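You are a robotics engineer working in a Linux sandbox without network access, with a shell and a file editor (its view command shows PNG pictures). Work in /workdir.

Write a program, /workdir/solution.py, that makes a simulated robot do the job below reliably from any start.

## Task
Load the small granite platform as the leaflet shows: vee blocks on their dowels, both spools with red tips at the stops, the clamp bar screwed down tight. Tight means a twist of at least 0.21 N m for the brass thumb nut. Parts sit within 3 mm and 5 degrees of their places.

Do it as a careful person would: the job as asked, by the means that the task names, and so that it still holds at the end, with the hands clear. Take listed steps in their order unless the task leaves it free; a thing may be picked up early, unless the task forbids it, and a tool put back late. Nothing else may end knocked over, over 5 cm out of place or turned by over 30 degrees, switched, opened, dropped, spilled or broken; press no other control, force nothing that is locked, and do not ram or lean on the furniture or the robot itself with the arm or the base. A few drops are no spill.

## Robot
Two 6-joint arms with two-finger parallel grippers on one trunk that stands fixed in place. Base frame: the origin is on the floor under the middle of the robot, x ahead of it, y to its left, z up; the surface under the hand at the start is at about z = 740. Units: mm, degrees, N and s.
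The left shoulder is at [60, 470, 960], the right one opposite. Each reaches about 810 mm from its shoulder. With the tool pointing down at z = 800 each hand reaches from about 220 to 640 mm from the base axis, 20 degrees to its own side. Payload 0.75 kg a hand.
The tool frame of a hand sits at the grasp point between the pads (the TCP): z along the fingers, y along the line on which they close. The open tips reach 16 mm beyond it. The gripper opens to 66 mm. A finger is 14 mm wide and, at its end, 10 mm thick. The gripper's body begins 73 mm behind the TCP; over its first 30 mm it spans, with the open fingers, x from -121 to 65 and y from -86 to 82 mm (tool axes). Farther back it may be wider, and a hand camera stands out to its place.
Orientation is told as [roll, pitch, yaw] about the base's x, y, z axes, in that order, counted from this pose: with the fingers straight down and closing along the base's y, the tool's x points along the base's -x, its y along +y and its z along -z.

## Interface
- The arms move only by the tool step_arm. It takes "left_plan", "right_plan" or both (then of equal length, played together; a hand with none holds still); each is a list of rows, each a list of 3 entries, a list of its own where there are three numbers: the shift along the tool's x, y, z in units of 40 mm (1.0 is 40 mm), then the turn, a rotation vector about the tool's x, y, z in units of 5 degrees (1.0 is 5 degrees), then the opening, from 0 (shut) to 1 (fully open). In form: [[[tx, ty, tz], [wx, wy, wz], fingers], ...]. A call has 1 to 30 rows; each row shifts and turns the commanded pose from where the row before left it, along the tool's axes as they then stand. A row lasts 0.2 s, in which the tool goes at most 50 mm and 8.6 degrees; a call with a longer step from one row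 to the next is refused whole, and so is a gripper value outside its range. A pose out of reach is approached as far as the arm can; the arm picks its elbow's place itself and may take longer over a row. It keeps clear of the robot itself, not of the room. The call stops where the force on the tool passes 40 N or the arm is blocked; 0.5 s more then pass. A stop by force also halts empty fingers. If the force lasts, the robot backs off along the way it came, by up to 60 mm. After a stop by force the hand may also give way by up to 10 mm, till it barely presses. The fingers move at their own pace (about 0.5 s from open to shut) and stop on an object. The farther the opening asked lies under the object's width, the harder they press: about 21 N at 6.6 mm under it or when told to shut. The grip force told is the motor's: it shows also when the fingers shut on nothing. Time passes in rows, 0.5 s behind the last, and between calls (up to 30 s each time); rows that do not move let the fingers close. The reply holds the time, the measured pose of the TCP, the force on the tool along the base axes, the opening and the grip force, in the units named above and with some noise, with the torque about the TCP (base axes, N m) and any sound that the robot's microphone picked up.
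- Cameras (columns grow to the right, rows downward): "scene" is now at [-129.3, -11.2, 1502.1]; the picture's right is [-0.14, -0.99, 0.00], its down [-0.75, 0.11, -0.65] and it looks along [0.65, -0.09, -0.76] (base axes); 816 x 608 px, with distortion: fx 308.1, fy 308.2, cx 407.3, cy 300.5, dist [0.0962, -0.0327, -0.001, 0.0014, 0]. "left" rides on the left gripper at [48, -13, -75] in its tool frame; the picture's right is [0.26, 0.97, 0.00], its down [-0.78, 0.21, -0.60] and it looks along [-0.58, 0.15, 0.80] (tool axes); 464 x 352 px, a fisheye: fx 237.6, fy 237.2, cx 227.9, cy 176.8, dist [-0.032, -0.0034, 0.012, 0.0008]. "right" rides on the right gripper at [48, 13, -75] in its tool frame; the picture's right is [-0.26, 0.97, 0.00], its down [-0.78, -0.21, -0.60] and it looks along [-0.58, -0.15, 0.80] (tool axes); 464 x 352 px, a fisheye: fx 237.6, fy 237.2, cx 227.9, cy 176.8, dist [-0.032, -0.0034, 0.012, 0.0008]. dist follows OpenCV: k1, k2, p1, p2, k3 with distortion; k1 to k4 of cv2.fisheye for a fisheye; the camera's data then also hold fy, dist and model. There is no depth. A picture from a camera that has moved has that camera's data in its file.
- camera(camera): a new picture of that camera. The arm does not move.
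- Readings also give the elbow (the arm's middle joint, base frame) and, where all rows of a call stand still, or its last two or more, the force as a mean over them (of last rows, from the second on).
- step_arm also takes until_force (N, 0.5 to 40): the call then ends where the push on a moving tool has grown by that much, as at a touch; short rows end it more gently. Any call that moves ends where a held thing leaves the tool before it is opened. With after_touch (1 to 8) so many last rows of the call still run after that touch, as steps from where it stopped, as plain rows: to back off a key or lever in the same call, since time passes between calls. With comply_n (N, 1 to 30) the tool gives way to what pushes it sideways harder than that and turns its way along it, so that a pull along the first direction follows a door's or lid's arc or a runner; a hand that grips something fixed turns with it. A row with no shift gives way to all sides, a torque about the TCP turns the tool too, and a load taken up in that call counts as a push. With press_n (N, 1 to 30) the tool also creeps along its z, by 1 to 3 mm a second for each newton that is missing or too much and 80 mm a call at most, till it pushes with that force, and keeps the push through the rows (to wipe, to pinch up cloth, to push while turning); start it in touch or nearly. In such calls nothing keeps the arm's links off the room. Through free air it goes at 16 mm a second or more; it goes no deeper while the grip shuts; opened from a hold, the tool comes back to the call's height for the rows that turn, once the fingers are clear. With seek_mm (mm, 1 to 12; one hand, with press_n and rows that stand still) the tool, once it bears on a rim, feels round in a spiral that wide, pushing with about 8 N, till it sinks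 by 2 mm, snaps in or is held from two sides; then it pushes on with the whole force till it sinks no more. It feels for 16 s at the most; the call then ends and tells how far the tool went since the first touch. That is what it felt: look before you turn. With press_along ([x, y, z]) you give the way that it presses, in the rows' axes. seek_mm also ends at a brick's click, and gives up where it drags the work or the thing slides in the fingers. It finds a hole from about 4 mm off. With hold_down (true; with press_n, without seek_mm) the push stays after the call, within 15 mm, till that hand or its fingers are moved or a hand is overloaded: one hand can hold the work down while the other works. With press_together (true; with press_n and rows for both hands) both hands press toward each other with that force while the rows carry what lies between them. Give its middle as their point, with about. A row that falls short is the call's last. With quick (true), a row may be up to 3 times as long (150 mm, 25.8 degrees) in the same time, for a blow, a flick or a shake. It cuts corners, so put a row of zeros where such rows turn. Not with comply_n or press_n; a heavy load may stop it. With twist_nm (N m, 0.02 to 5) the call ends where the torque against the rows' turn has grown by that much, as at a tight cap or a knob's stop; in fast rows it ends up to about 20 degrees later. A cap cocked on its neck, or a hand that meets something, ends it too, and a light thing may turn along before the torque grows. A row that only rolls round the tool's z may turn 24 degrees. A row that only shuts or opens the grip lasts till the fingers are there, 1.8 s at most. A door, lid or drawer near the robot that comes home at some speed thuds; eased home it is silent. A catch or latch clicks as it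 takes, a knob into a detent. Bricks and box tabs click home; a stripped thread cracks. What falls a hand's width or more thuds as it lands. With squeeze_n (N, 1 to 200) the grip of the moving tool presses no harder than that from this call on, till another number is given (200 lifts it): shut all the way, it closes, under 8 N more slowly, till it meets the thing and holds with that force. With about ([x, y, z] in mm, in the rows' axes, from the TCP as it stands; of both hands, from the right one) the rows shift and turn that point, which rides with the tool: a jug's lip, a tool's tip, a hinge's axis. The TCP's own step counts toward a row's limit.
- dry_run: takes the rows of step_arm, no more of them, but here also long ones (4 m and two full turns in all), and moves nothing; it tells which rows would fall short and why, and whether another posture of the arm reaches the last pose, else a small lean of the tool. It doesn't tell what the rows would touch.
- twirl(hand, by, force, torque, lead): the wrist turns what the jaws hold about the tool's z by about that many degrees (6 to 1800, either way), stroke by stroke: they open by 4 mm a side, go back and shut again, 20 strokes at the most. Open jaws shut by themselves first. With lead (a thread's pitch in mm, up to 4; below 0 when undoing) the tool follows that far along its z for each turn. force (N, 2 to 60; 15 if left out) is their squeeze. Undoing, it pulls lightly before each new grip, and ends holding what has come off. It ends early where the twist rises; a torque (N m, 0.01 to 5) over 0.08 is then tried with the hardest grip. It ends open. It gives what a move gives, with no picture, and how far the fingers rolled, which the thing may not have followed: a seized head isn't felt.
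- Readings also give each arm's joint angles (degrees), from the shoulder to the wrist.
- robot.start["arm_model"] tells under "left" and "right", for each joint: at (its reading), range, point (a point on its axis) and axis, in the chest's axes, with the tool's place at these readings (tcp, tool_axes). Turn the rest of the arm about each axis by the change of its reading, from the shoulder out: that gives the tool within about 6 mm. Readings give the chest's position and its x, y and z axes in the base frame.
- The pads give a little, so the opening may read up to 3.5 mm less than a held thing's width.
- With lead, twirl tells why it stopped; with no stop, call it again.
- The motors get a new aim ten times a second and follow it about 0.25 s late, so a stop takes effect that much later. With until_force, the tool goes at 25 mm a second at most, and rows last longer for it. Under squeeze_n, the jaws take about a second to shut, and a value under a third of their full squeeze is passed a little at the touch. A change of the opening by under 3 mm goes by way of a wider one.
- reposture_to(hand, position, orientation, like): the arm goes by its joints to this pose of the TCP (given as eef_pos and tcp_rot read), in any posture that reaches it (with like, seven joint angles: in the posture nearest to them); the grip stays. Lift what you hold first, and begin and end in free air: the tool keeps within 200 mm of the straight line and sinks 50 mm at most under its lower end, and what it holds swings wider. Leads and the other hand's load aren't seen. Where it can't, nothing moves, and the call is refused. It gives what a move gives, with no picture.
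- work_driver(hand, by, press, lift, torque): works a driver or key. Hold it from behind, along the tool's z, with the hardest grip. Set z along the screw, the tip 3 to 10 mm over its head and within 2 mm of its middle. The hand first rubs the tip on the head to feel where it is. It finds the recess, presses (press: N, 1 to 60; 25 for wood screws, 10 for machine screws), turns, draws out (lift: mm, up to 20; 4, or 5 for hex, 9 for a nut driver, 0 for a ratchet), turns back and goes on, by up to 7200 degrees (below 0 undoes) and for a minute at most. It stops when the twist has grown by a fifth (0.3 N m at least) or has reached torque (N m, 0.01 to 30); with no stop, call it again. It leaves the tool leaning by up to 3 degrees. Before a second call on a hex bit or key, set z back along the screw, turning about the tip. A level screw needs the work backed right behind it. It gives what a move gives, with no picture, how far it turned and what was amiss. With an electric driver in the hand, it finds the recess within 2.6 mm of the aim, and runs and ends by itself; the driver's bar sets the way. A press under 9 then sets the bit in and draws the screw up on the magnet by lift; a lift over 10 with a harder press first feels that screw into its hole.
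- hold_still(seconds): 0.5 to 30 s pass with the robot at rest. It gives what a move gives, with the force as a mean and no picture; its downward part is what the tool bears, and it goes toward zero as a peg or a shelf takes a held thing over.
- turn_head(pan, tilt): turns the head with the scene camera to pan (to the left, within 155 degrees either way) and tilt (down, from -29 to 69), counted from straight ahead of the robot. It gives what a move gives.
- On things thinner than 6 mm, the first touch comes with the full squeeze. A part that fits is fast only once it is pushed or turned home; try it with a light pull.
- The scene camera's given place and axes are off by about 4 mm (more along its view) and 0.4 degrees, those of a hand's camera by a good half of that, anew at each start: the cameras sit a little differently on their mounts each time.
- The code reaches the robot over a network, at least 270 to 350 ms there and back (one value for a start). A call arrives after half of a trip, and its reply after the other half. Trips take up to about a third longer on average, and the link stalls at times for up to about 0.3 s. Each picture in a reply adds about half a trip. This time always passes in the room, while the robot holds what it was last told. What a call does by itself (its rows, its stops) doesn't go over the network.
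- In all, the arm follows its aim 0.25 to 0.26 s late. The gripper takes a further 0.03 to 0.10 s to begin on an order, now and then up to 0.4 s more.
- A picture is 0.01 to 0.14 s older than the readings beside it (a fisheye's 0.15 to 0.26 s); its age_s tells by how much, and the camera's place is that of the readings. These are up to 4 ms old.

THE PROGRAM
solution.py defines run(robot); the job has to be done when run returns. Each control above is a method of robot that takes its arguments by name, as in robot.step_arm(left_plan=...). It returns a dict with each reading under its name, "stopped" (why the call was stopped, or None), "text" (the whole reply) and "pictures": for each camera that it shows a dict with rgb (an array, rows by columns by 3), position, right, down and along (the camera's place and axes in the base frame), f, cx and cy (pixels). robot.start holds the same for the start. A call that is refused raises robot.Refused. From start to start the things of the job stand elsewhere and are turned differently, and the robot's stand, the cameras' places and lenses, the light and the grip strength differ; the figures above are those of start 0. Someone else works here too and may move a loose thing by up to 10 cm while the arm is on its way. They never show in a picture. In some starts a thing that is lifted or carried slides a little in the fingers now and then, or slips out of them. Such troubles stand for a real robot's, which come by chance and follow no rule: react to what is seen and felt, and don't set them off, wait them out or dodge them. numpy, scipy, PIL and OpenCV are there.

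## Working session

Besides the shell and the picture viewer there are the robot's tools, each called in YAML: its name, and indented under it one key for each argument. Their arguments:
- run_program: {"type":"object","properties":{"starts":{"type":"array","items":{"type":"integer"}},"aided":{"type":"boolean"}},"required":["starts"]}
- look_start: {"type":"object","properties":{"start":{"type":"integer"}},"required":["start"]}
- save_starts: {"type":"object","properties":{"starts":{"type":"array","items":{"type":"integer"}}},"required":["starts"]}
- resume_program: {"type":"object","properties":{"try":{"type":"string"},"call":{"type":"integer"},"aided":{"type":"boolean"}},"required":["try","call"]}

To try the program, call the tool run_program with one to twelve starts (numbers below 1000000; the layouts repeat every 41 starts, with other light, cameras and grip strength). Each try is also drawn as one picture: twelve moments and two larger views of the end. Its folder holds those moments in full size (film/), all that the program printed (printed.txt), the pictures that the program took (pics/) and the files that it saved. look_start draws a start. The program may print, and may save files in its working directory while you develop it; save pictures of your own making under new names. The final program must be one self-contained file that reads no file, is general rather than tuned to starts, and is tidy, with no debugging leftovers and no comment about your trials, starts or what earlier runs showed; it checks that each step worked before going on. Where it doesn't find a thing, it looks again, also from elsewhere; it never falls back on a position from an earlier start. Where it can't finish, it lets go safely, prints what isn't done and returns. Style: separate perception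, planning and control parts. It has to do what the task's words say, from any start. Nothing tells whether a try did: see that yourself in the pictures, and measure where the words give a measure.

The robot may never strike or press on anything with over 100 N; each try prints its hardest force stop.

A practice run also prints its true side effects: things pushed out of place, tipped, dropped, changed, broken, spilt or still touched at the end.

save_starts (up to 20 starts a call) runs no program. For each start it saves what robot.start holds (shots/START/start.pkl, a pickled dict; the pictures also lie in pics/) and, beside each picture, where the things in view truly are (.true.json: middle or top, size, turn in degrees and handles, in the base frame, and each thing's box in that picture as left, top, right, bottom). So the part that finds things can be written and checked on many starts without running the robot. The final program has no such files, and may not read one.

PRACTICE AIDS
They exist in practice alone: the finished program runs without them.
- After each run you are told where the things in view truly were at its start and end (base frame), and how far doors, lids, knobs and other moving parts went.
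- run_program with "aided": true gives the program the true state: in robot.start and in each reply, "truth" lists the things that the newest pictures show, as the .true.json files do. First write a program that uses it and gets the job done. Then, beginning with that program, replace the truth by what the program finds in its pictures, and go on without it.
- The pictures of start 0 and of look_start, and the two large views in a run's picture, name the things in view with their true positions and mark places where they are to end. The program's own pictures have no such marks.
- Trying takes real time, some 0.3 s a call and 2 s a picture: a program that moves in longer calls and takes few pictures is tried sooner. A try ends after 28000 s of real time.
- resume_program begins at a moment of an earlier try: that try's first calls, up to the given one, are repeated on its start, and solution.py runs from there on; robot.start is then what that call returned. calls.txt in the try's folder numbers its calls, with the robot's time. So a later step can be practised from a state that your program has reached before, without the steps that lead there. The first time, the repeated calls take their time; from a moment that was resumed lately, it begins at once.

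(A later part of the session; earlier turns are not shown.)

```bash
cd /workdir; cat src/e_skills.py
```

```text
# ---- skills: what one hand does, with its checks

def get_ready(hand):
    """Park an empty hand and find how its camera sits on it."""
    first = Picture(hand.link.robot.start['pictures'][hand.side])
    told = inv(first.pose) @ hand.start_pose
    hand.free_move(hand.parking, 34)
    pictures = first, hand.link.picture(hand.side)
    mounts = [find_mount(picture, picture.pose @ told, hand.opening) for picture in pictures]
    mounts = [mount for mount in mounts if mount is not None] or [told]
    hand.calibration = Calibration(hand.model, told, np.mean(mounts, axis=0))


def look_at(hand, point, distance, heading=None, tilt=0.0):
    """Take a picture of a point; None if there is no place to see it from."""
    tool = plan_view(hand, Obstacles.of(hand.room), point, distance, heading, tilt)
    if tool is None:
        return None
    hand.fingers = FULL_OPENING
    hand.travel(hand.joints(tool))
    return hand.look()


def calibrate(hand):
    middle = hand.room.platform[:3, 3]
    outward = np.arctan2(*(middle - hand.model.shoulder)[1::-1])
    for distance, swing, tilt in ((270, -35, 30), (260, 40, 40), (230, 0, 10)):
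        sight = look_at(hand, middle, distance, outward + rad(swing), rad(tilt))
        if sight is not None:
            sight.locate_hand()
        note('calibrate', hand.side, len(hand.calibration.views), deg(hand.calibration.errors[:6]), hand.calibration.errors[6:12])
    if not hand.calibration.views:
        raise Setback(f'the {hand.side} hand does not see the platform')


def width_fits(hand, width):
    return width - 5.5 < hand.opening < width + 3


def pick(hand, leg):
    """Grip a part and lift it."""
    part, kind, width = leg.part, leg.part.kind, leg.part.kind.widths[leg.grip]
    twin = inv(part.pose) @ leg.pose_at(leg.start)
    grip = twin @ kind.grips[leg.grip]
    hand.travel(hand.joints(backed_off(part.pose @ grip, 45)))
    hand.set_fingers(width + 2 * leg.start.gap)
    lean = 6 if part.awkward else 1
    for distance, spread in ((20, [4, 4, 2.5 + lean / 2, lean, lean, 4]), (0, [2, 2, 2, 0.7 * lean, 0.7 * lean, 2])):
        fit = hand.look().measure(part, spread)
        note('pick', kind.name, distance, 'share', round(fit.share, 2), fit.count, offset(fit.pose, part.pose) * [1, 1, 1, 57, 57, 57])
        if fit.share < kind.least_share or fit.count < 20:
            raise Setback(f'the {kind.name} is not where it was')
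        part.pose = fit.pose
        hand.settle(backed_off(part.pose @ grip, distance), 2.0 if distance else 1.3)
    hand.held = inv(hand.tool) @ part.pose @ twin
    hand.held = shift(0, -carry(hand.held @ kind.grips[leg.grip], PAD)[1], 0) @ hand.held
    hand.gripped = hand.held
    hand.close_on(width)
    note('gripped', hand.opening, 'of', width, hand.reading('grasp_force'))
    if not width_fits(hand, width):
        raise Setback(f'the grip on the {kind.name} is not as planned')
    hand.part = part
    hand.room.loose.remove(part)
    hand.free_move(hand.joints(shift(0, 0, leg.start.rise) @ hand.tool), 6)
    check_hold(hand)
    hand.gripped = hand.held
    if is_in_pallet(hand) or part.on_platform and hand.load.bottom < part.bottom + 8:
        raise Setback(f'the {kind.name} does not come free')


def is_in_pallet(hand):
    """Whether the held part is a spool whose foot has not left its pocket."""
    return (hand.part.in_pocket and hand.part.bottom > TABLE_Z + 6 and hand.load.bottom < PALLET_Z + 1
            and norm(hand.load.middle[:2] - hand.part.middle[:2]) < 15)


def check_hold(hand):
    """See how the part sits in the fingers; gives the picture."""
    sight = hand.look()
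    held, slid = sight.measure_held(hand.part.kind, hand.gripped) if hand.opening > 8 else (None, True)
    if held is None:
        raise Setback(f'the {hand.part.kind.name} is not in the fingers')
    note('  held', hand.opening, 'SLID' * slid, 'moved', untwist(shift(-PAD) @ held @ inv(hand.held) @ shift(PAD)) * [1, 1, 1, 57, 57, 57], 'F', hand.reading('ft_force'))
    hand.held, hand.gripped = held, held if slid else hand.gripped
    return sight


def locate_held(hand, lasting):
    """The held part's pose in the room, measured against the platform."""
    sight = check_hold(hand)
    sight.locate_hand(lasting)
    return sight.tool @ hand.held


def withdraw(hand, tools):
    """Pass through poses that lead away from things or, where the arm cannot take them, just go up."""
    q, left = hand.calibration.joints(np.array(tools))
    if ((left > 3) & (hand.model.leeway(q) > rad(-1))).all():
        return hand.play(list(q))
    return hand.follow(raised(hand.calibration, hand.q, hand.tool[2, 3] + 40), 8)


def draw_back(hand):
    """Move the fingers back and up."""
    withdraw(hand, [backed_off(hand.tool, distance) for distance in (2, 5, 10, 18, 30, 45)])


def let_go(hand, gap):
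    """Open the fingers, draw back, and put the part on the list of loose ones."""
    part = hand.part
    part.pose, part.seen_closely, hand.part = hand.tool @ hand.held, True, None
    hand.room.loose.append(part)
    hand.relax()
    hand.set_fingers(hand.opening + 1 + 2 * gap)
    draw_back(hand)
    return part


def lay_down(hand, pose, seen=True):
    """Set the held part down on a level face; with `seen` false it is not known how it sits in the fingers."""
    hand.travel(hand.joints(shift(0, 0, 22 if seen else 46) @ pose @ inv(hand.held)))
    if seen:
        sight = check_hold(hand)
        if Part(hand.part.kind, pose).on_platform:
            sight.locate_hand()
        hand.settle(shift(0, 0, 8) @ pose @ inv(hand.held), 2.5)
    tool = pose @ inv(hand.held)
    hand.take_stock()
    for z in np.arange(2 if seen else 41, -14, -3):
        hand.glide([shift(0, 0, z + 1.5) @ tool, shift(0, 0, z) @ tool])
        note('  lower', z, round(hand.tool[2, 3] - tool[2, 3], 1), hand.reading('ft_force'))
        if hand.tool[2, 3] - tool[2, 3] > z + 3.5:
            break
    return let_go(hand, 6.5)


def drag(hand, part, tool, move):
    """Draw a part along with the shut fingertips on its top."""
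    grip = inv(part.pose) @ tool
    hand.travel(hand.joints(backed_off(tool, 45)))
    fit = hand.look().measure(part, [4, 4, 3, 3, 3, 4])
    if fit.share > part.kind.least_share:
        tool = shift(carry(fit.pose @ grip, TIP) - carry(tool, TIP)) @ tool
    hand.set_fingers(0)
    hand.settle(backed_off(tool, 10), 2.0)
    hand.take_stock()
    way = [shift(0, 0, z) @ tool for z in (4, 1, -1, -2, -2)]
    way += between(way[-1], shift(move) @ way[-1], int(norm(move) / 3))
    stopped = hand.glide(way, pushes=[DOWN * min(k, 4) for k in range(len(way))])
    part.pose = shift(move) @ part.pose
    hand.relax()
    draw_back(hand)
    if stopped:
        raise Setback(f'the {hand.side} hand met something: {stopped}')


def come_free(hand):
    """After a setback: draw back from whatever the hand is at, and lay down what it holds.

    A part that is wedged on a pin or in its pocket is let go where it is.
    """
    if hand.part is not None and hand.opening > 8:
        tool, before = hand.tool, hand.load
        hand.relax()
        stopped = withdraw(hand, [shift(0, 0, z) @ tool for z in range(3, 31, 3)])
    if hand.opening < 8:
        hand.part = None
    if hand.part is None:
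        if Obstacles.of(hand.room).clearance(hand.tool, *hand.skin()) < 15:
            hand.relax()
            hand.set_fingers(max(hand.fingers, hand.opening + 8))
            draw_back(hand)
        return
    held = hand.look().measure_held(hand.part.kind, hand.gripped)[0]
    if held is not None:
        hand.held = hand.gripped = held
    note('  risen', hand.load.bottom - before.bottom, stopped)
    at_pins = before.on_platform and is_borne(hand.room, before) and before.bottom < PLATE_Z + STUD_TOP
    if at_pins and (stopped or hand.load.bottom < before.bottom + 8):
        hand.follow(hand.joints(tool), 6)
        let_go(hand, 3.5)
    elif is_in_pallet(hand):
        hand.follow(hand.joints(shift(0, 0, POCKET_Z + 2 - hand.load.bottom) @ hand.tool), 4)
        let_go(hand, 6.5)
    else:
        if held is None:
            hand.follow(raised(hand.calibration, hand.q, min(hand.tool[2, 3] + 50, 960)), 10)
        lay_down(hand, plan_lay_down(hand), held is not None)


def line_up(hand, aim, tolerance, reach):
    """Bring the held part to a pose in free air, by sight; its points up to `reach` from its middle count."""
    for _ in range(5):
        hand.nudge(aim @ inv(hand.held), hand.held[:3, 3])
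        off = offset(locate_held(hand, True), aim)
        note('  line up', off[:3], deg(off[3:]))
        if norm(off[:2]) + 0.5 * reach * abs(off[5]) < tolerance and abs(off[2]) + reach * norm(off[3:5]) < 3.5:
            break


def seen_off(hand, pose):
    """How far the held part is from a pose, by sight, while it may be touching something."""
    local = hand.calibration.local
    off = offset(locate_held(hand, False), pose)
    hand.calibration.local = local
    note('  seen', off[:3], deg(off[3:]), hand.reading('ft_force'))
    return off


DOWN = -UP
# Where the holes are sought, in turn: shifts along x and y, and a turn, in mm at the holes
NUDGES = [(0, 0, 0), (0, 0, 0), (0, 0, -0.7), (0, 0, 0.7), (1.5, 0, 0), (-1.5, 0, 0), (0, 1.5, 0), (0, -1.5, 0)]


def wiggle(hand, tool, radius, force):
    """Two turns round a pose and back to it, pushing down lightly."""
    shares = np.r_[np.linspace(0.4, 1, 5), np.ones(10), 0.5, 0]
    hand.glide([shift(level(k * np.pi / 4) * radius * share) @ tool for k, share in enumerate(shares)], keenness=25,
               pushes=[DOWN * force * min(1, (k + 1) / 3) for k in range(len(shares))])


def thread_on(hand, pose, rise, reach):
    """Work the held part's holes, `reach` from its middle, over pins that end `rise` above its seat.

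    Gives the tool's pose at the seat. A part that has one hole on its pin would wedge if it were simply lifted:
    it is levelled first.
    """
    force, plunge = (2.0, 4.0) if reach > 50 else (4.0, 2.0)
    for (x, y, swing), bite in zip(NUDGES, itertools.cycle((2.2, 1.4))):
        aim = shift(x, y, 0) @ turned_about(pose, turn(2, swing / reach if reach else 0.0), pose[:3, 3])
        check_room(hand, pose)
        line_up(hand, shift(0, 0, rise + 6) @ aim, 1.3, reach)
        hand.take_stock()
        tool, height = aim @ inv(hand.held), rise - 1.5
        hand.glide([shift(0, 0, rise + z) @ tool for z in (4, 2, 0.5, -1)])
        low = high = rise
        for attempt, radius in enumerate((1.3, 2.0, 2.6, 1.6, 2.2, 3.0, 1.6, 3.0)):
            caught, askew = high < rise - bite, high - low > 11
            wiggle(hand, shift(0, 0, height) @ tool, 1.0 if caught or askew else radius, 0 if askew else force)
            off = seen_off(hand, aim)
            pitch = off[3:] @ pose[:3, 1]
            low, high = off[2] + np.array([-1, 1]) * abs(reach * pitch)
            if reach == 0 and norm(off[3:5]) > rad(8):
                break
            if high < rise - 3.5 and norm(off[:2]) < 3:
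                return tool
            if low > rise - 6 and high > rise - 2.2 and (attempt > 1 or norm(off[:2]) > 3.5):
                break
            if high - low > 11:
                tool = turned_about(tool, twist(np.r_[0, 0, 0, -0.8 * pitch * pose[:3, 1]]), pose[:3, 3])
                height = min(height + 0.25 * (high - low), rise + 4)
            else:
                height -= plunge if high < rise - bite else np.clip(low - rise + 2, 0, 2)
            tool = shift(*(-0.5 * off[:2]), 0) @ turned_about(tool, turn(2, -0.5 * off[5] * (reach > 0)), pose[:3, 3])
        else:
            break
        hand.glide([shift(0, 0, z) @ tool for z in np.linspace(min(off[2], rise) + 2, rise + 8, 4)])
    raise Setback(f'the {hand.part.kind.name} does not go on')


def check_room(hand, pose):
    """Make sure that the hand has room when the part, as it now sits in the fingers, is at a pose."""
    if Obstacles.of(hand.room).gaps(pose @ inv(hand.held), hand_skin(hand.side, hand.opening + 4)[0]).min() < 0:
        raise Setback(f'the {hand.part.kind.name} has slid too far in the fingers')


def bring_over(hand, pose, height):
    """Carry the held part to a height above a pose on the platform."""
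    hand.travel(hand.joints(shift(0, 0, height) @ pose @ inv(hand.held)))
    locate_held(hand, True)
    check_room(hand, pose)


def seat_on_pins(hand, seat, pose):
    """Set a vee block on its dowels or the bar on its studs."""
    bring_over(hand, pose, seat.rise + 18)
    tool = thread_on(hand, pose, seat.rise, 22 if seat.kind is VEE else STUD_Y)
    for height in np.arange(seat.rise - 12, 0, -10):
        wiggle(hand, shift(0, 0, height) @ tool, 0.6, 3)
    hand.glide([shift(0, 0, z) @ tool for z in (1, 0, 0)], pushes=[DOWN * force for force in (3, 2, 1)])
    return let_go(hand, 3.5)


def seat_spool(hand, seat, pose):
    """Lay a spool in its vee blocks and slide it up to the stop."""
    ahead, across = hand.room.platform[:3, :2].T
    short = shift(-4 * ahead) @ pose
    bring_over(hand, short, seat.rise + 15)
    line_up(hand, shift(0, 0, 7) @ short, 1.8, 50)
    hand.take_stock()
    tool = pose @ inv(hand.held)
    hand.glide([shift(-4 * ahead) @ shift(0, 0, z) @ tool for z in (5, 3, 1.5, 0.5, 0)])
    tool = shift(-0.7 * (seen_off(hand, pose)[:3] @ across) * across) @ tool
    for force in (2, 4, 7):
        hand.glide([shift(x * ahead) @ tool for x in (-2, -1, 0, 1, 1)],
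                   pushes=[(ahead * force + DOWN * 0.5) * share for share in (0, 0.3, 0.6, 1, 1)])
        if seen_off(hand, pose)[:3] @ ahead > -0.7:
            break
    return let_go(hand, 3.5)


def start_nut(hand, seat, pose):
    """Set a nut on its stud and give it a first turn before letting go."""
    bring_over(hand, pose, seat.rise + 18)
    tool = shift(0, 0, THREAD_START) @ thread_on(hand, pose, seat.rise, 0)
    tools = plan_first_turn(hand, tool, pose[:3, 3])
    hand.glide(tools, pushes=[DOWN * 3] * len(tools))
    off = seen_off(hand, pose)
    if off[2] > THREAD_START + 2.5 or norm(off[:2]) > 2.2:
        raise Setback('the nut has not caught on its stud')
    return let_go(hand, 4.5)


def nut_height(hand, nut, seat):
    """How far a nut on its stud is above the bar, by sight."""
    sight = hand.look()
    sight.locate_hand(False)
    height = nut.pose[2, 3] - seat[2, 3]
    fit = sight.measure(nut, [0.7, 0.7, 2.5, 0.3, 0.3, 0.3], [shift(0, 0, height + dz) @ seat for dz in (0, -3, 3)])
    off = offset(fit.pose, seat)
    note('  nut', round(fit.share, 2), fit.count, off[:3], 'expected', round(height, 1))
    if fit.share < 0.4 or norm(off[:2]) > 3:
        raise Setback('the nut is not on its stud')
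    nut.pose = shift(0, 0, off[2]) @ seat
    return off[2]


TIGHT = 0.21    # N m


def close_in(hand, tool, tolerance):
    """Bring the open fingers round the nut; if they have ridden up, they are lined up before they go down."""
    x, y, z = hand.tool[:3, :3] @ hand.miss(tool)[:3]
    if z < -6 and np.hypot(x, y) > 3:
        hand.settle(backed_off(tool, 18), 2.5)
    hand.settle(tool, tolerance)
    hand.take_stock()


def stroke(hand, tools, skip, push):
    """Grip the nut, sweep, let go and sweep back; tells whether the nut held the hand up with a twist of `TIGHT`."""
    close_in(hand, tools[0], 2.2)
    goals = [hand.joints(tool) for tool in tools]
    order = list(range(skip, len(goals) - 1, skip)) + [len(goals) - 1]
    rows = hand.finger_rows(0) + [row for k in order for row in hand.rows_to(goals[k], push=DOWN * push, stride=2.5)]
    rows += hand.finger_rows(NUT_OPENING)
    rows += [row for k in list(range(len(goals) - 4, 0, -3)) + [0] for row in hand.rows_to(goals[k], stride=2.8)]
    if not hand.send(rows, quick=True, twist_nm=TIGHT):
        return False
    gripping = width_fits(hand, 30)
    hand.fingers = 0.0 if gripping else NUT_OPENING
    open_round_nut(hand)
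    sweep_to(hand, tools, 0)
    return gripping


def open_round_nut(hand):
    hand.relax()
    hand.set_fingers(NUT_OPENING)


def sweep_to(hand, tools, goal):
    """Go along a sweep, with open fingers, to the pose with the number `goal`."""
    here = int(np.argmax([np.trace(tool[:3, :3].T @ hand.tool[:3, :3]) for tool in tools]))
    hand.glide([tools[k] for k in np.linspace(here, goal, abs(goal - here) + 1).round().astype(int)])


def wring(hand, nut, tools):
    """Tighten a nut that is down on the bar with hard strokes, slow and quick ones; gives the twists that were read."""
    span = min(6, len(tools) - 1)
    first = (len(tools) - 1 - span) // 2
    deep = plan_deep_grip(hand, nut, tools[first:first + span + 1])
    upright = deep[2, 2] < -0.96        # the fingers would then roll off the nut in a long stroke
    slow, quick = np.arange(0, (3 if upright else span) + 0.1, 0.5), np.array([0, 2, 4])
    sweep_to(hand, tools, first)
    twists = []
    for steps, share in ((slow, 0), (slow, 1), (quick, 0.5), (quick, 1), (slow, 0.5), (quick, 0.75), (slow, 0),
                         (quick, 0.5), (slow, 1), (slow, 0.5)):
        start, *ends = [turned_about(deep, turn(2, -STROKE_STEP * step), nut.pose[:3, 3])
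                        for step in steps + share * (span - steps[-1])]
        hand.follow(hand.joints(shift(0, 0, 2) @ start), 20)
        close_in(hand, start, 2.0)
        rows = hand.finger_rows(0) + [row for end in ends for row in hand.rows_to(hand.joints(end), stride=3)]
        hand.send(rows, quick=True)
        twists.append(hand.reading('ft_torque')[2] * width_fits(hand, 30))
        note('  wring', len(ends), share, round(twists[-1], 2), hand.opening, 'tilt', round(deg(np.arccos(-deep[2, 2]))))
        open_round_nut(hand)
        hand.glide([shift(0, 0, 3) @ hand.tool])
    sweep_to(hand, tools, 0)
    return twists


def gets_tight(hand, nut, tools):
    """Wring a nut; it is tight if it has borne far more than `TIGHT` several times, or then holds up a stroke."""
    twists = []
    for _ in range(2):
        twists += wring(hand, nut, tools)
        if sum(value > 1.7 * TIGHT for value in twists) > 3:
            return True
    return max(twists) > TIGHT and stroke(hand, tools, 1, 0)


def screw_down(hand, nut, sweep, firmly):
    """Turn a nut down its stud, stroke by stroke, until it is on the bar; with `firmly`, until it is tight."""
    seat = shift(nut.pose[0, 3], nut.pose[1, 3], PLATE_Z + BAR_TOP)
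    feed = PITCH * STROKE_STEP / (2 * np.pi) * np.arange(len(sweep))
    hand.travel(hand.joints(backed_off(nut.pose @ sweep[0], 45)))
    hand.set_fingers(NUT_OPENING)
    hand.look().locate_hand()
    hand.settle(backed_off(nut.pose @ sweep[0], 18), 2.5)
    stops, spare = 0, 1.5 * PITCH       # how far a nut may yet go once it looks as if it were down
    for count in range(int(18 / feed[-1])):
        if count % 3 == 0:
            nut_height(hand, nut, seat)
        height = max(nut.pose[2, 3] - seat[2, 3], 0)
        tools = [shift(0, 0, max(height - down, 0)) @ seat @ grip for down, grip in zip(feed, sweep)]
        spare -= feed[-1] * (height < 0.6)
        if not stroke(hand, tools, 1 if height < 1.5 else 2, 2.0 * (count < 2 and not firmly)) and spare > 0:
            nut.pose = shift(0, 0, max(height - feed[-1], 0)) @ seat
            continue
        note('stroke', count, 'stopped', round(height, 1), round(spare, 2))
        if nut_height(hand, nut, seat) < 2 and (not firmly or gets_tight(hand, nut, tools)):
            draw_back(hand)
            return
        stops, spare = stops + 1, 0.5 * PITCH
        if stops > 2:
            break
    raise Setback('the nut does not get tight')
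```

```bash
cd /workdir; cat src/d_control.py; sed -n 1,260p src/a_geometry.py
```

```text
# ======================================================================================
# Control
# ======================================================================================

def note(*words):
    """Development trace."""


class Link:
    """The robot with its newest readings."""

    def __init__(self, robot):
        self.robot, self.readings = robot, dict(robot.start)

    def call(self, name, **arguments):
        try:
            reply = getattr(self.robot, name)(**arguments)
        except self.robot.Refused as refusal:
            raise Setback(f'{name} was refused: {refusal}') from None
        self.readings.update(reply)
        return reply

    def picture(self, camera):
        return Picture(self.call('camera', camera=camera)['pictures'][camera])


class Arm:
    """Moves one arm along joint paths and makes up for the sag and friction of its joints."""

    SAG = rad([0, 0.19, 0.08, 0, 0.17, 0])          # for each N m of the arm's own weight
    GIVE = rad([1.0, 0.22, 0.25, 0.7, 1.2, 4.0])    # for each N m from outside

    def __init__(self, link, side):
        self.link, self.side, self.model = link, side, Kinematics(side)
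        self.goal = self.q              # where the motors' aim takes the joints if nothing is in the way
        self.slack = np.zeros(6)        # how far the aim is ahead of that, within the joints' friction
        self.command = self.aim(self.goal, self.slack)
        self.fingers = FULL_OPENING

    def reading(self, name):
        return np.array(self.link.readings[f'{self.side}_{name}'], float)

    @property
    def read_pose(self):
        rotation = Rotation.from_euler('xyz', self.reading('tcp_rot'), degrees=True).as_matrix()
        return frame(rotation * [-1, 1, -1], self.reading('eef_pos'))

    @property
    def q(self):
        return self.model.solve(self.read_pose)[0]

    @property
    def opening(self):
        return float(self.reading('opening'))

    def friction(self, q):
        """How far an aim has to be ahead before the joint slides."""
        return rad([0.15, 0.53, 0.4, 0.1, 0.21, 0.12] + np.abs(self.model.load(q)) * [0, 0.08, 0, 0, 0, 0])

    def aim(self, goal, ahead):
        return self.model.pose(goal + ahead - self.SAG * self.model.load(goal))

    def bend(self, goal, push):
        """How far the joints give way when the tool pushes with a force, given in N along the base's axes."""
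        tool, points, axes = self.model.chain(goal)
        return self.GIVE * (np.cross(axes, tool[:3, 3] - points) @ push) / 1000

    def take_stock(self):
        """In free air: go on from the joints' readings, and put a part of what they are off down to the aim."""
        q = self.q
        off = untwist(inv(self.model.pose(self.goal)) @ self.read_pose)
        note('      stock', off[:3], deg(off[3:]), deg(q - self.goal), self.side, 'J', (deg([q, self.goal, self.slack, self.friction(q)]).round(2).tolist()))
        size = norm(off[:3]) / 5 + deg(norm(off[3:]))
        self.command = self.command @ twist(off * np.clip(0.2 + 0.3 * size, 0.35, 0.8))
        self.goal, self.slack = q, self.model.solve(self.command)[0] + self.SAG * self.model.load(q) - q

    def rows_to(self, goal, keenness=8.0, push=None, stride=1.0):
        """The rows that take the joints to a goal, where the tool is to `push` on what it touches."""
        band = self.friction(goal)
        self.slack = np.clip(self.slack + np.clip(keenness * (goal - self.goal), -2 * band, 2 * band), -band, band)
        a, b = self.command, self.aim(goal, self.slack + (0 if push is None else self.bend(goal, push)))
        self.goal, self.command, step = goal, b, untwist(inv(a) @ b)
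        ways = [a] + between(a, b, int(max(norm(step[:3]) / 47, deg(norm(step[3:])) / 8.2) / stride) + 1)
        steps = [untwist(inv(c) @ d) for c, d in zip(ways, ways[1:])]
        return [[(s[:3] / 40).tolist(), (deg(s[3:]) / 5).tolist(), self.fingers / FULL_OPENING] for s in steps]

    def finger_rows(self, *openings):
        self.fingers = float(np.clip(openings[-1], 0, FULL_OPENING))
        return [[[0, 0, 0], [0, 0, 0], float(np.clip(opening / FULL_OPENING, 0, 1))] for opening in openings]

    def send(self, rows, **options):
        """Play rows; tells why the robot stopped, if it did."""
        for k in range(0, len(rows), 30):
            stopped = self.link.call('step_arm', **{self.side + '_plan': rows[k:k + 30]}, **options)['stopped']
            if stopped:
                self.start_afresh()
                return stopped
        return None

    def play(self, goals, keenness=8.0, pushes=None, **options):
        pushes = pushes or [None] * len(goals)
        rows = [row for goal, push in zip(goals, pushes) for row in self.rows_to(goal, keenness, push)]
        return self.send(rows, **options)

    def relax(self):
        """Aim at the place where the joints are, so that the tool stops pushing on what it touches."""
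        self.goal, self.slack = self.q, self.friction(self.q) * [0, 1, 0, 0, 0, 0]
        self.play([self.goal])

    def start_afresh(self):
        """After a stop the robot's aim is the pose that it reads."""
        self.goal, self.slack, self.command = self.q, self.SAG * self.model.load(self.q), self.read_pose

    def follow(self, goal, pace, **options):
        """Go straight, in the joints, to a goal at about `pace` mm a row."""
        start = self.goal
        ways = [self.model.pose(start + (goal - start) * s) for s in np.linspace(0, 1, 7)]
        steps = np.array([untwist(inv(a) @ b) for a, b in zip(ways, ways[1:])])
        size = 6 * max(norm(steps[:, :3], axis=1).max(), 250 * norm(steps[:, 3:], axis=1).max())
        count = int(max(size, 200 * np.abs(goal - start).max()) / pace) + 1
        return self.play([start + (goal - start) * k / count for k in range(1, count + 1)], **options)

    def set_fingers(self, opening):
        self.send(self.finger_rows(opening))

    def close_on(self, width):
        """Shut the fingers, slowly where they meet a thing of about this width."""
        self.send(self.finger_rows(width + 2, width - 3, 0))


class Hand(Arm):
    """An arm with its camera, moving to true poses in the room."""

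    def __init__(self, link, side):
        super().__init__(link, side)
        self.home = self.model.solve(tool_pose([320, 270 * SIDES[side], 1000]))[0]
        self.parking = self.model.solve(tool_pose([290, 430 * SIDES[side], 1010]))[0]
        self.start_pose, self.room, self.calibration = self.read_pose, None, None
        self.part = None                # the part between the fingers
        self.gripped = self.held = None     # its pose in the tool's frame when it was gripped, and as last seen

    @property
    def tool(self):
        return self.calibration.tool(self.q)

    @property
    def load(self):
        """The held part where it now is."""
        return Part(self.part.kind, self.tool @ self.held)

    def joints(self, tool, point=PAD):
        """The readings for a pose; at the end of its reach the tool leans outward a little, about a point."""
        pivot = carry(tool, point)
        axis = unit(np.cross(tool[:3, 2], pivot - self.model.shoulder))
        for lean in rad(np.arange(0, 6.1, 0.5)):
            q, left = self.calibration.joints(turned_about(tool, twist(np.r_[0, 0, 0, axis * lean]), pivot))
            if left > 3 and self.model.leeway(q) > rad(-1):
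                return q
        raise Setback(f'a pose is out of the {self.side} hand\'s reach')

    def look(self):
        return Sight(self.link.picture(self.side), self.calibration, self.opening + 2.0 * (self.part is not None),
                     self.room)

    def skin(self):
        points, margins = hand_skin(self.side, max(self.opening, self.fingers))
        if self.part is None:
            return points, margins
        load = carry(self.held, part_skin(self.part.kind))
        return np.r_[points, load], np.r_[margins, np.full(len(load), 2.0)]

    def free_move(self, goal, pace):
        self.take_stock()
        stopped = self.follow(goal, pace)
        if stopped:
            raise Setback(f'the {self.side} hand stopped: {stopped}')

    def travel(self, goal):
        """Go round the things in the room to a posture."""
        self.calibration.local = np.eye(4)
        way = plan_way(self, Obstacles.of(self.room), self.q, goal, *self.skin())
        for k, waypoint in enumerate(way):
            near = norm(self.calibration.tool(waypoint)[:3, 3] - self.tool[:3, 3]) < 140 and k in (0, len(way) - 1)
            self.free_move(waypoint, 18 if near else 34 if self.part is None else 28)

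    def park(self):
        if np.abs(self.q - self.parking).max() > rad(4):
            self.travel(self.parking)

    def miss(self, tool, point=PAD):
        """How far a point of the tool, and the tool's turn, are from where they are to be; in the tool's axes."""
        return untwist(shift(-np.asarray(point)) @ inv(self.tool) @ tool @ shift(point))

    def nudge(self, tool, point=PAD):
        """One short step in free air toward a pose; what is right already is left as it is."""
        self.take_stock()
        miss = self.miss(tool, point)
        if norm(miss[:3]) > 5 or norm(miss[3:]) > rad(3):
            stopped = self.follow(self.joints(tool, point), 8)
        else:
            slope = self.model.jacobian(self.goal)
            slope[:3] += np.cross(slope[3:].T, point).T
            weigh = np.kron(np.eye(2), self.tool[:3, :3]) * np.r_[1, 1, 0.4, [1 / rad(0.6)] * 3][:, None]
            slope, miss = weigh @ slope, weigh @ miss
            change = np.linalg.solve(slope.T @ slope + np.eye(6) / rad(2.0) ** 2, slope.T @ miss)
            stopped = self.play([self.goal + change], keenness=25)
        if stopped:
            raise Setback(f'the {self.side} hand met something: {stopped}')

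    def settle(self, tool, tolerance):
        """Come to rest at a pose in free air."""
        for attempt in range(4):
            miss = self.miss(tool)
            miss, turned = self.tool[:3, :3] @ miss[:3] * [1, 1, 0.6], deg(norm(miss[3:]))
            if norm(miss) < tolerance and turned < tolerance:
                return
            if attempt > 1 and norm(miss) > 5:
                raise Setback(f'the {self.side} hand does not get to its place')
            self.nudge(tool)

    def glide(self, tools, **options):
        """Pass through poses, one a row, going on from the last aim whatever the tool touches."""
        return self.play([self.joints(tool) for tool in tools], **options)
"""Load the granite platform: four vee blocks, two spools, the clamp bar and two thumb nuts.

Units are mm and radians unless a name says otherwise; poses are 4 x 4 matrices.
The file has five parts: models, perception, planning, control with the hands' skills, and the job itself.
"""
import functools
import heapq
import itertools

import cv2
import numpy as np
from scipy.spatial import ConvexHull
from scipy.spatial.transform import Rotation

inv = np.linalg.inv
norm = np.linalg.norm
rad = np.radians
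deg = np.degrees


class Setback(Exception):
    """A step did not work out; the job looks again and plans anew."""


# ======================================================================================
# Models: poses, the shapes of the things, the arm
# ======================================================================================

def frame(rotation=None, position=(0, 0, 0)):
    pose = np.eye(4)
    if rotation is not None:
        pose[:3, :3] = rotation
    pose[:3, 3] = position
    return pose


def shift(*position):
    return frame(None, np.ravel(position))


def turn(axis, angle):
    """The pose that turns about the x, y or z axis (0, 1, 2)."""
    i, j = (axis + 1) % 3, (axis + 2) % 3
    pose = np.eye(4)
    pose[i, i] = pose[j, j] = np.cos(angle)
    pose[j, i] = np.sin(angle)
    pose[i, j] = -pose[j, i]
    return pose


def twist(vector):
    """The pose with a shift (first three numbers) and a rotation vector (last three)."""
    return frame(Rotation.from_rotvec(vector[3:]).as_matrix(), vector[:3])


def untwist(pose):
    return np.r_[pose[:3, 3], Rotation.from_matrix(pose[:3, :3]).as_rotvec()]


def carry(pose, points):
    return np.asarray(points, float) @ pose[:3, :3].T + pose[:3, 3]


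def unit(vectors):
    return vectors / np.maximum(norm(vectors, axis=-1, keepdims=True), 1e-12)


def least_turn(a, b):
    """The smallest rotation that takes direction a to direction b."""
    axis = np.cross(a, b)
    return twist(np.r_[0, 0, 0, unit(axis) * np.arctan2(norm(axis), np.dot(a, b))])


def turned_about(pose, rotation, point):
    return shift(point) @ rotation @ shift(-np.asarray(point)) @ pose


def offset(pose, aim):
    """How far a pose is shifted and turned from an aim, in the room's axes."""
    return untwist(shift(-aim[:3, 3]) @ pose @ inv(aim) @ shift(aim[:3, 3]))


def between(a, b, count):
    """Poses on the straight way from a (left out) to b."""
    step = untwist(inv(a) @ b)
    return [a @ twist(step * k / count) for k in range(1, count + 1)]


def box(x0, x1, y0, y1, z0, z1):
    return np.array([(x, y, z) for x in (x0, x1) for y in (y0, y1) for z in (z0, z1)], float)


def cylinder(x, y, radius, z0, z1, sides=20):
    angles = np.arange(sides) * 2 * np.pi / sides
    return np.array([(x + radius * np.cos(a), y + radius * np.sin(a), z) for z in (z0, z1) for a in angles])


class Solid:
    """A convex piece of one paint."""

    def __init__(self, corners, paint):
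        self.corners, self.paint = np.asarray(corners, float), paint
        hull = ConvexHull(self.corners)
        _, first, face = np.unique(hull.equations.round(5) + 0.0, axis=0, return_index=True, return_inverse=True)
        face = face.ravel()
        self.planes = hull.equations[first]
        self.edges = np.array([(tri[(k + 1) % 3], tri[(k + 2) % 3], face[i], face[near[k]])
                               for i, (tri, near) in enumerate(zip(hull.simplices, hull.neighbors))
                               for k in range(3) if face[i] < face[near[k]]])
        self.middle = self.corners.mean(0)
        self.radius = norm(self.corners - self.middle, axis=1).max()


class Shape:
    """A rigid thing made of convex pieces."""

    def __init__(self, pieces):
        self.solids = [Solid(corners, paint) for corners, paint in pieces]
        self.corners = np.concatenate([s.corners for s in self.solids])
        self.ends = np.concatenate([s.corners[s.edges[:, :2]] for s in self.solids])
        self.faces = np.concatenate([s.planes[s.edges[:, 2:]] for s in self.solids])
        owner = np.concatenate([[i] * len(s.edges) for i, s in enumerate(self.solids)])
        self.inside = np.array([s.middle for s in self.solids])[owner]
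        self.paints = np.array([s.paint for s in self.solids])[owner]


TABLE_Z = 740.0
PLATE_Z = TABLE_Z + 68      # the platform's frame lies in the middle of the plate's top
POCKET_Z = TABLE_Z + 13     # the floor of the pallet's pockets
PALLET_Z = TABLE_Z + 35     # the pallet's top
SLOT = 38.0                 # the vee blocks stand this far from the middle, along x and y
DOWEL_TOP = 14.0
STUD_Y, POST_TOP, STUD_TOP = 88.0, 46.5, 72.0
STOP_X = 52.0
SPOOL_X, SPOOL_AXIS_Z = 1.5, 32.4
BAR_TOP = 58.2
PITCH, THREAD_START = 1.25, 8.3     # a nut runs down its stud from this height over the bar
STAND = (-600, 186, -700, 700, 0, 840)      # the robot's own table, in the base frame


def platform_pieces():
    """As the cameras see them, with their broken edges."""
    pieces = [(box(-89.8, 89.8, -149.6, 149.6, -62, -12.4), 'granite'),
              (box(-67.6, 67.6, -114.5, 114.5, -12.4, -0.2), 'side'),
              (box(-67.6, 67.6, -114.5, 114.5, -0.2, 0), 'plate')]
    for b in (-1, 1):
        pieces += [(cylinder(0, b * STUD_Y, 8, 0, POST_TOP), 'post'),
                   (cylinder(0, b * STUD_Y, 3.9, POST_TOP, STUD_TOP - 0.2, 12), 'stud'),
                   (box(STOP_X, 63.2, b * SLOT - 6, b * SLOT + 6, 0, 34.6), 'black')]
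        for a in (-1, 1):
            pieces.append((cylinder(a * 55.9, b * 102.9, 4.7, 0, 3.1, 10), 'black'))
            pieces += [(cylinder(a * SLOT, b * (SLOT + d), 3.3, 0, 12.4, 8), 'dowel') for d in (-22, 22)]
    return pieces


def vee_shape():
    """Long side along x, origin in the middle of the underside."""
    pieces = [(box(-28.8, 28.8, -8.7, 8.7, 0, 10.3), 'blue')]
    for s in (-1, 1):
        horn = [(0, 5), (16, 5), (16, 30), (12.7, 30), (0, 17)]
        pieces += [([(s * x, y, z) for x, z in horn for y in (-8.7, 8.7)], 'blue'),
                   (cylinder(s * 22, 0, 3.4, 10.3, 10.32, 12), 'hole')]
    return Shape(pieces)


def spool_shape():
    """Axis along z, red tip up, origin in the middle."""
    steps = [(-49.3, -24.3, 11, 'steel'), (-24.3, -13.7, 9.6, 'steel'), (-13.7, 13.7, 11, 'steel'),
             (13.7, 24, 9.6, 'red'), (24, 41, 11, 'steel'), (41, 49.2, 11, 'red')]
    return Shape([(cylinder(0, 0, r, z0, z1), paint) for z0, z1, r, paint in steps])


def bar_shape():
    """Long side along x, origin under the middle of the pad."""
    return Shape([(box(-99.7, 99.7, -10.8, 10.8, 3, 15), 'orange'), (box(-60, 60, -9, 9, 0, 3), 'pad')]
                 + [(cylinder(s * STUD_Y, 0, 4.6, 15, 15.02, 14), 'hole') for s in (-1, 1)])


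def nut_shape():
    """Axis along z, origin under the hub."""
    return Shape([(cylinder(0, 0, 14.8, 4.8, 17, 28), 'brass'), (cylinder(0, 0, 8, 0, 4.8), 'brass')]
                 + [(cylinder(0, 0, 4.3, z, z + 0.02, 14), 'hole') for z in (-0.02, 17)])


def finger_pieces(grow=0.0):
    """The finger on the tool's +y side with the gripper shut."""
    g = grow
    tip = [(x, y, 15.4 + g) for x in (8.4 + g, -1.5 - g) for y in (-g, 1 + g)]
    tip += [(x, y, -38.6) for x in (19 + g, -20.8 - g) for y in (4.9 - g, 22 + g)]
    outline = [(19.5 + (8.7 + g) * np.cos(a), -50.5 + (8.7 + g) * np.sin(a)) for a in rad(np.arange(-90, 61, 30))]
    outline += [(19 + g, -38.6), (-20.8 - g, -38.6), (-26 - g, -53), (-23 - g, -59.5)]
    root = [(x, y, z) for x, z in outline for y in ((15.4 - z) * 0.09 - g, 24.7 + g)]
    return [np.array(tip), np.array(root), box(-20 - g, 20 + g, 7 - g, 24.7 + g, -76, -59.5)]


def finger_shapes(grow):
    return {s: Shape([(corners * [1, s, 1], 'finger') for corners in finger_pieces(grow)]) for s in (-1, 1)}


PLATFORM = Shape(platform_pieces())
PALLET = Shape([(box(-75, 75, -35, 35, 0, 35), 'pallet')])
LEAFLET_LEAN = rad(30)
FINGER_COVER = finger_shapes(1.0)
FULL_OPENING = 66.0
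PAD = np.array([3.0, 0.0, 8.0])     # the middle between the pads, in the tool frame
TIP = np.array([3.4, 0.0, 15.4])    # the middle between the fingers' ends
EYE = np.array([48.0, 0.0, -75.0])  # about where the hand's camera is
# Where room is short the fingers may stay shallow, or lean away from a wall: (mm, degrees, cost)
MAKESHIFTS = [(0, 0, 0.0), (3.5, 0, 0.5), (0.6, -9, 1.0), (0.6, 9, 1.0), (1.2, -17, 2.5), (1.2, 17, 2.5)]


class Kind:
    """A sort of loose part.

    `rests` are the turns in which it lies still, the most useful first; from a turn of `topple` about its x axis it
    still falls back to the first. `twins` are the turns that leave it the same. `bulk` lists boxes and (with a seventh
    entry) cylinders round it. Each of `pinches` is a place between the pads, how far behind the fingertips it is, the
    line on which they close, the width there and a cost.
    """

    def __init__(self, name, shape, paint, rests, topple, twins, bulk, pinches):
        self.name, self.shape, self.paint, self.bulk = name, shape, paint, bulk
        self.twins, self.round = np.array(twins), len(twins) > 2
        self.least_share = {'red': 0.35, 'brass': 0.42}.get(paint, 0.55)
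        self.middle = (shape.corners.min(0) + shape.corners.max(0)) / 2
        self.radius = norm(shape.corners - self.middle, axis=1).max()
        self.lengthwise = np.eye(3)[np.ptp(shape.corners, axis=0).argmax()]
        self.mark = np.mean([s.middle for s in shape.solids if s.paint == paint], axis=0)
        self.rests = [self.resting(rest) for rest in rests]
        self.toppling = [self.resting(turn(0, rad(topple * share))) for share in (0.5, 1) if topple]
        grips = []
        for place, depth, line, width, cost in pinches:
            across = unit(np.cross(line, [0, 1.0, 0] if line[2] else [0, 0, -1.0]))
            square = frame(np.c_[across, line, np.cross(across, line)], place)
            grips += [([square @ turn(1, angle) @ shift(0, 0, -back) @ turn(0, rad(lean)) @ shift([0, 0, depth] - TIP)
                        for back, lean, _ in MAKESHIFTS], width, cost) for angle in rad(np.arange(0, 360, 5))]
        makeshifts, self.widths, costs = (np.array(column) for column in zip(*grips))
        self.grips, self.makeshifts = makeshifts[:, 0], makeshifts.swapaxes(0, 1)
        self.usual = costs < 2
        eyes = self.grips[:, :3, :3] @ EYE + self.grips[:, :3, 3]
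        away = norm(eyes - np.clip(eyes, shape.corners.min(0), shape.corners.max(0)), axis=1)
        self.grip_costs = costs + (np.maximum(48 - away, 0) / 9) ** 2

    def resting(self, rotation):
        """The part, turned, with its middle over the origin and its lowest point at z = 0."""
        x, y, _ = carry(rotation, self.middle)
        return shift(-x, -y, -carry(rotation, self.shape.corners)[:, 2].min()) @ rotation

    def lies_level(self, pose):
        return max((self.twins[:, :3, :3] @ rest[2, :3] @ pose[2, :3]).max() for rest in self.rests) > 0.99


def level(angle):
    return np.array([np.cos(angle), np.sin(angle), 0.0])


UP = np.array([0, 0, 1.0])
UPRIGHT, ON_SIDE, UPSIDE_DOWN = np.eye(4), turn(0, np.pi / 2), turn(0, np.pi)
HALF_TURNS = [turn(2, a) for a in (0, np.pi)]
ALL_TURNS = [turn(2, a) for a in rad(np.arange(0, 360, 15))]
```

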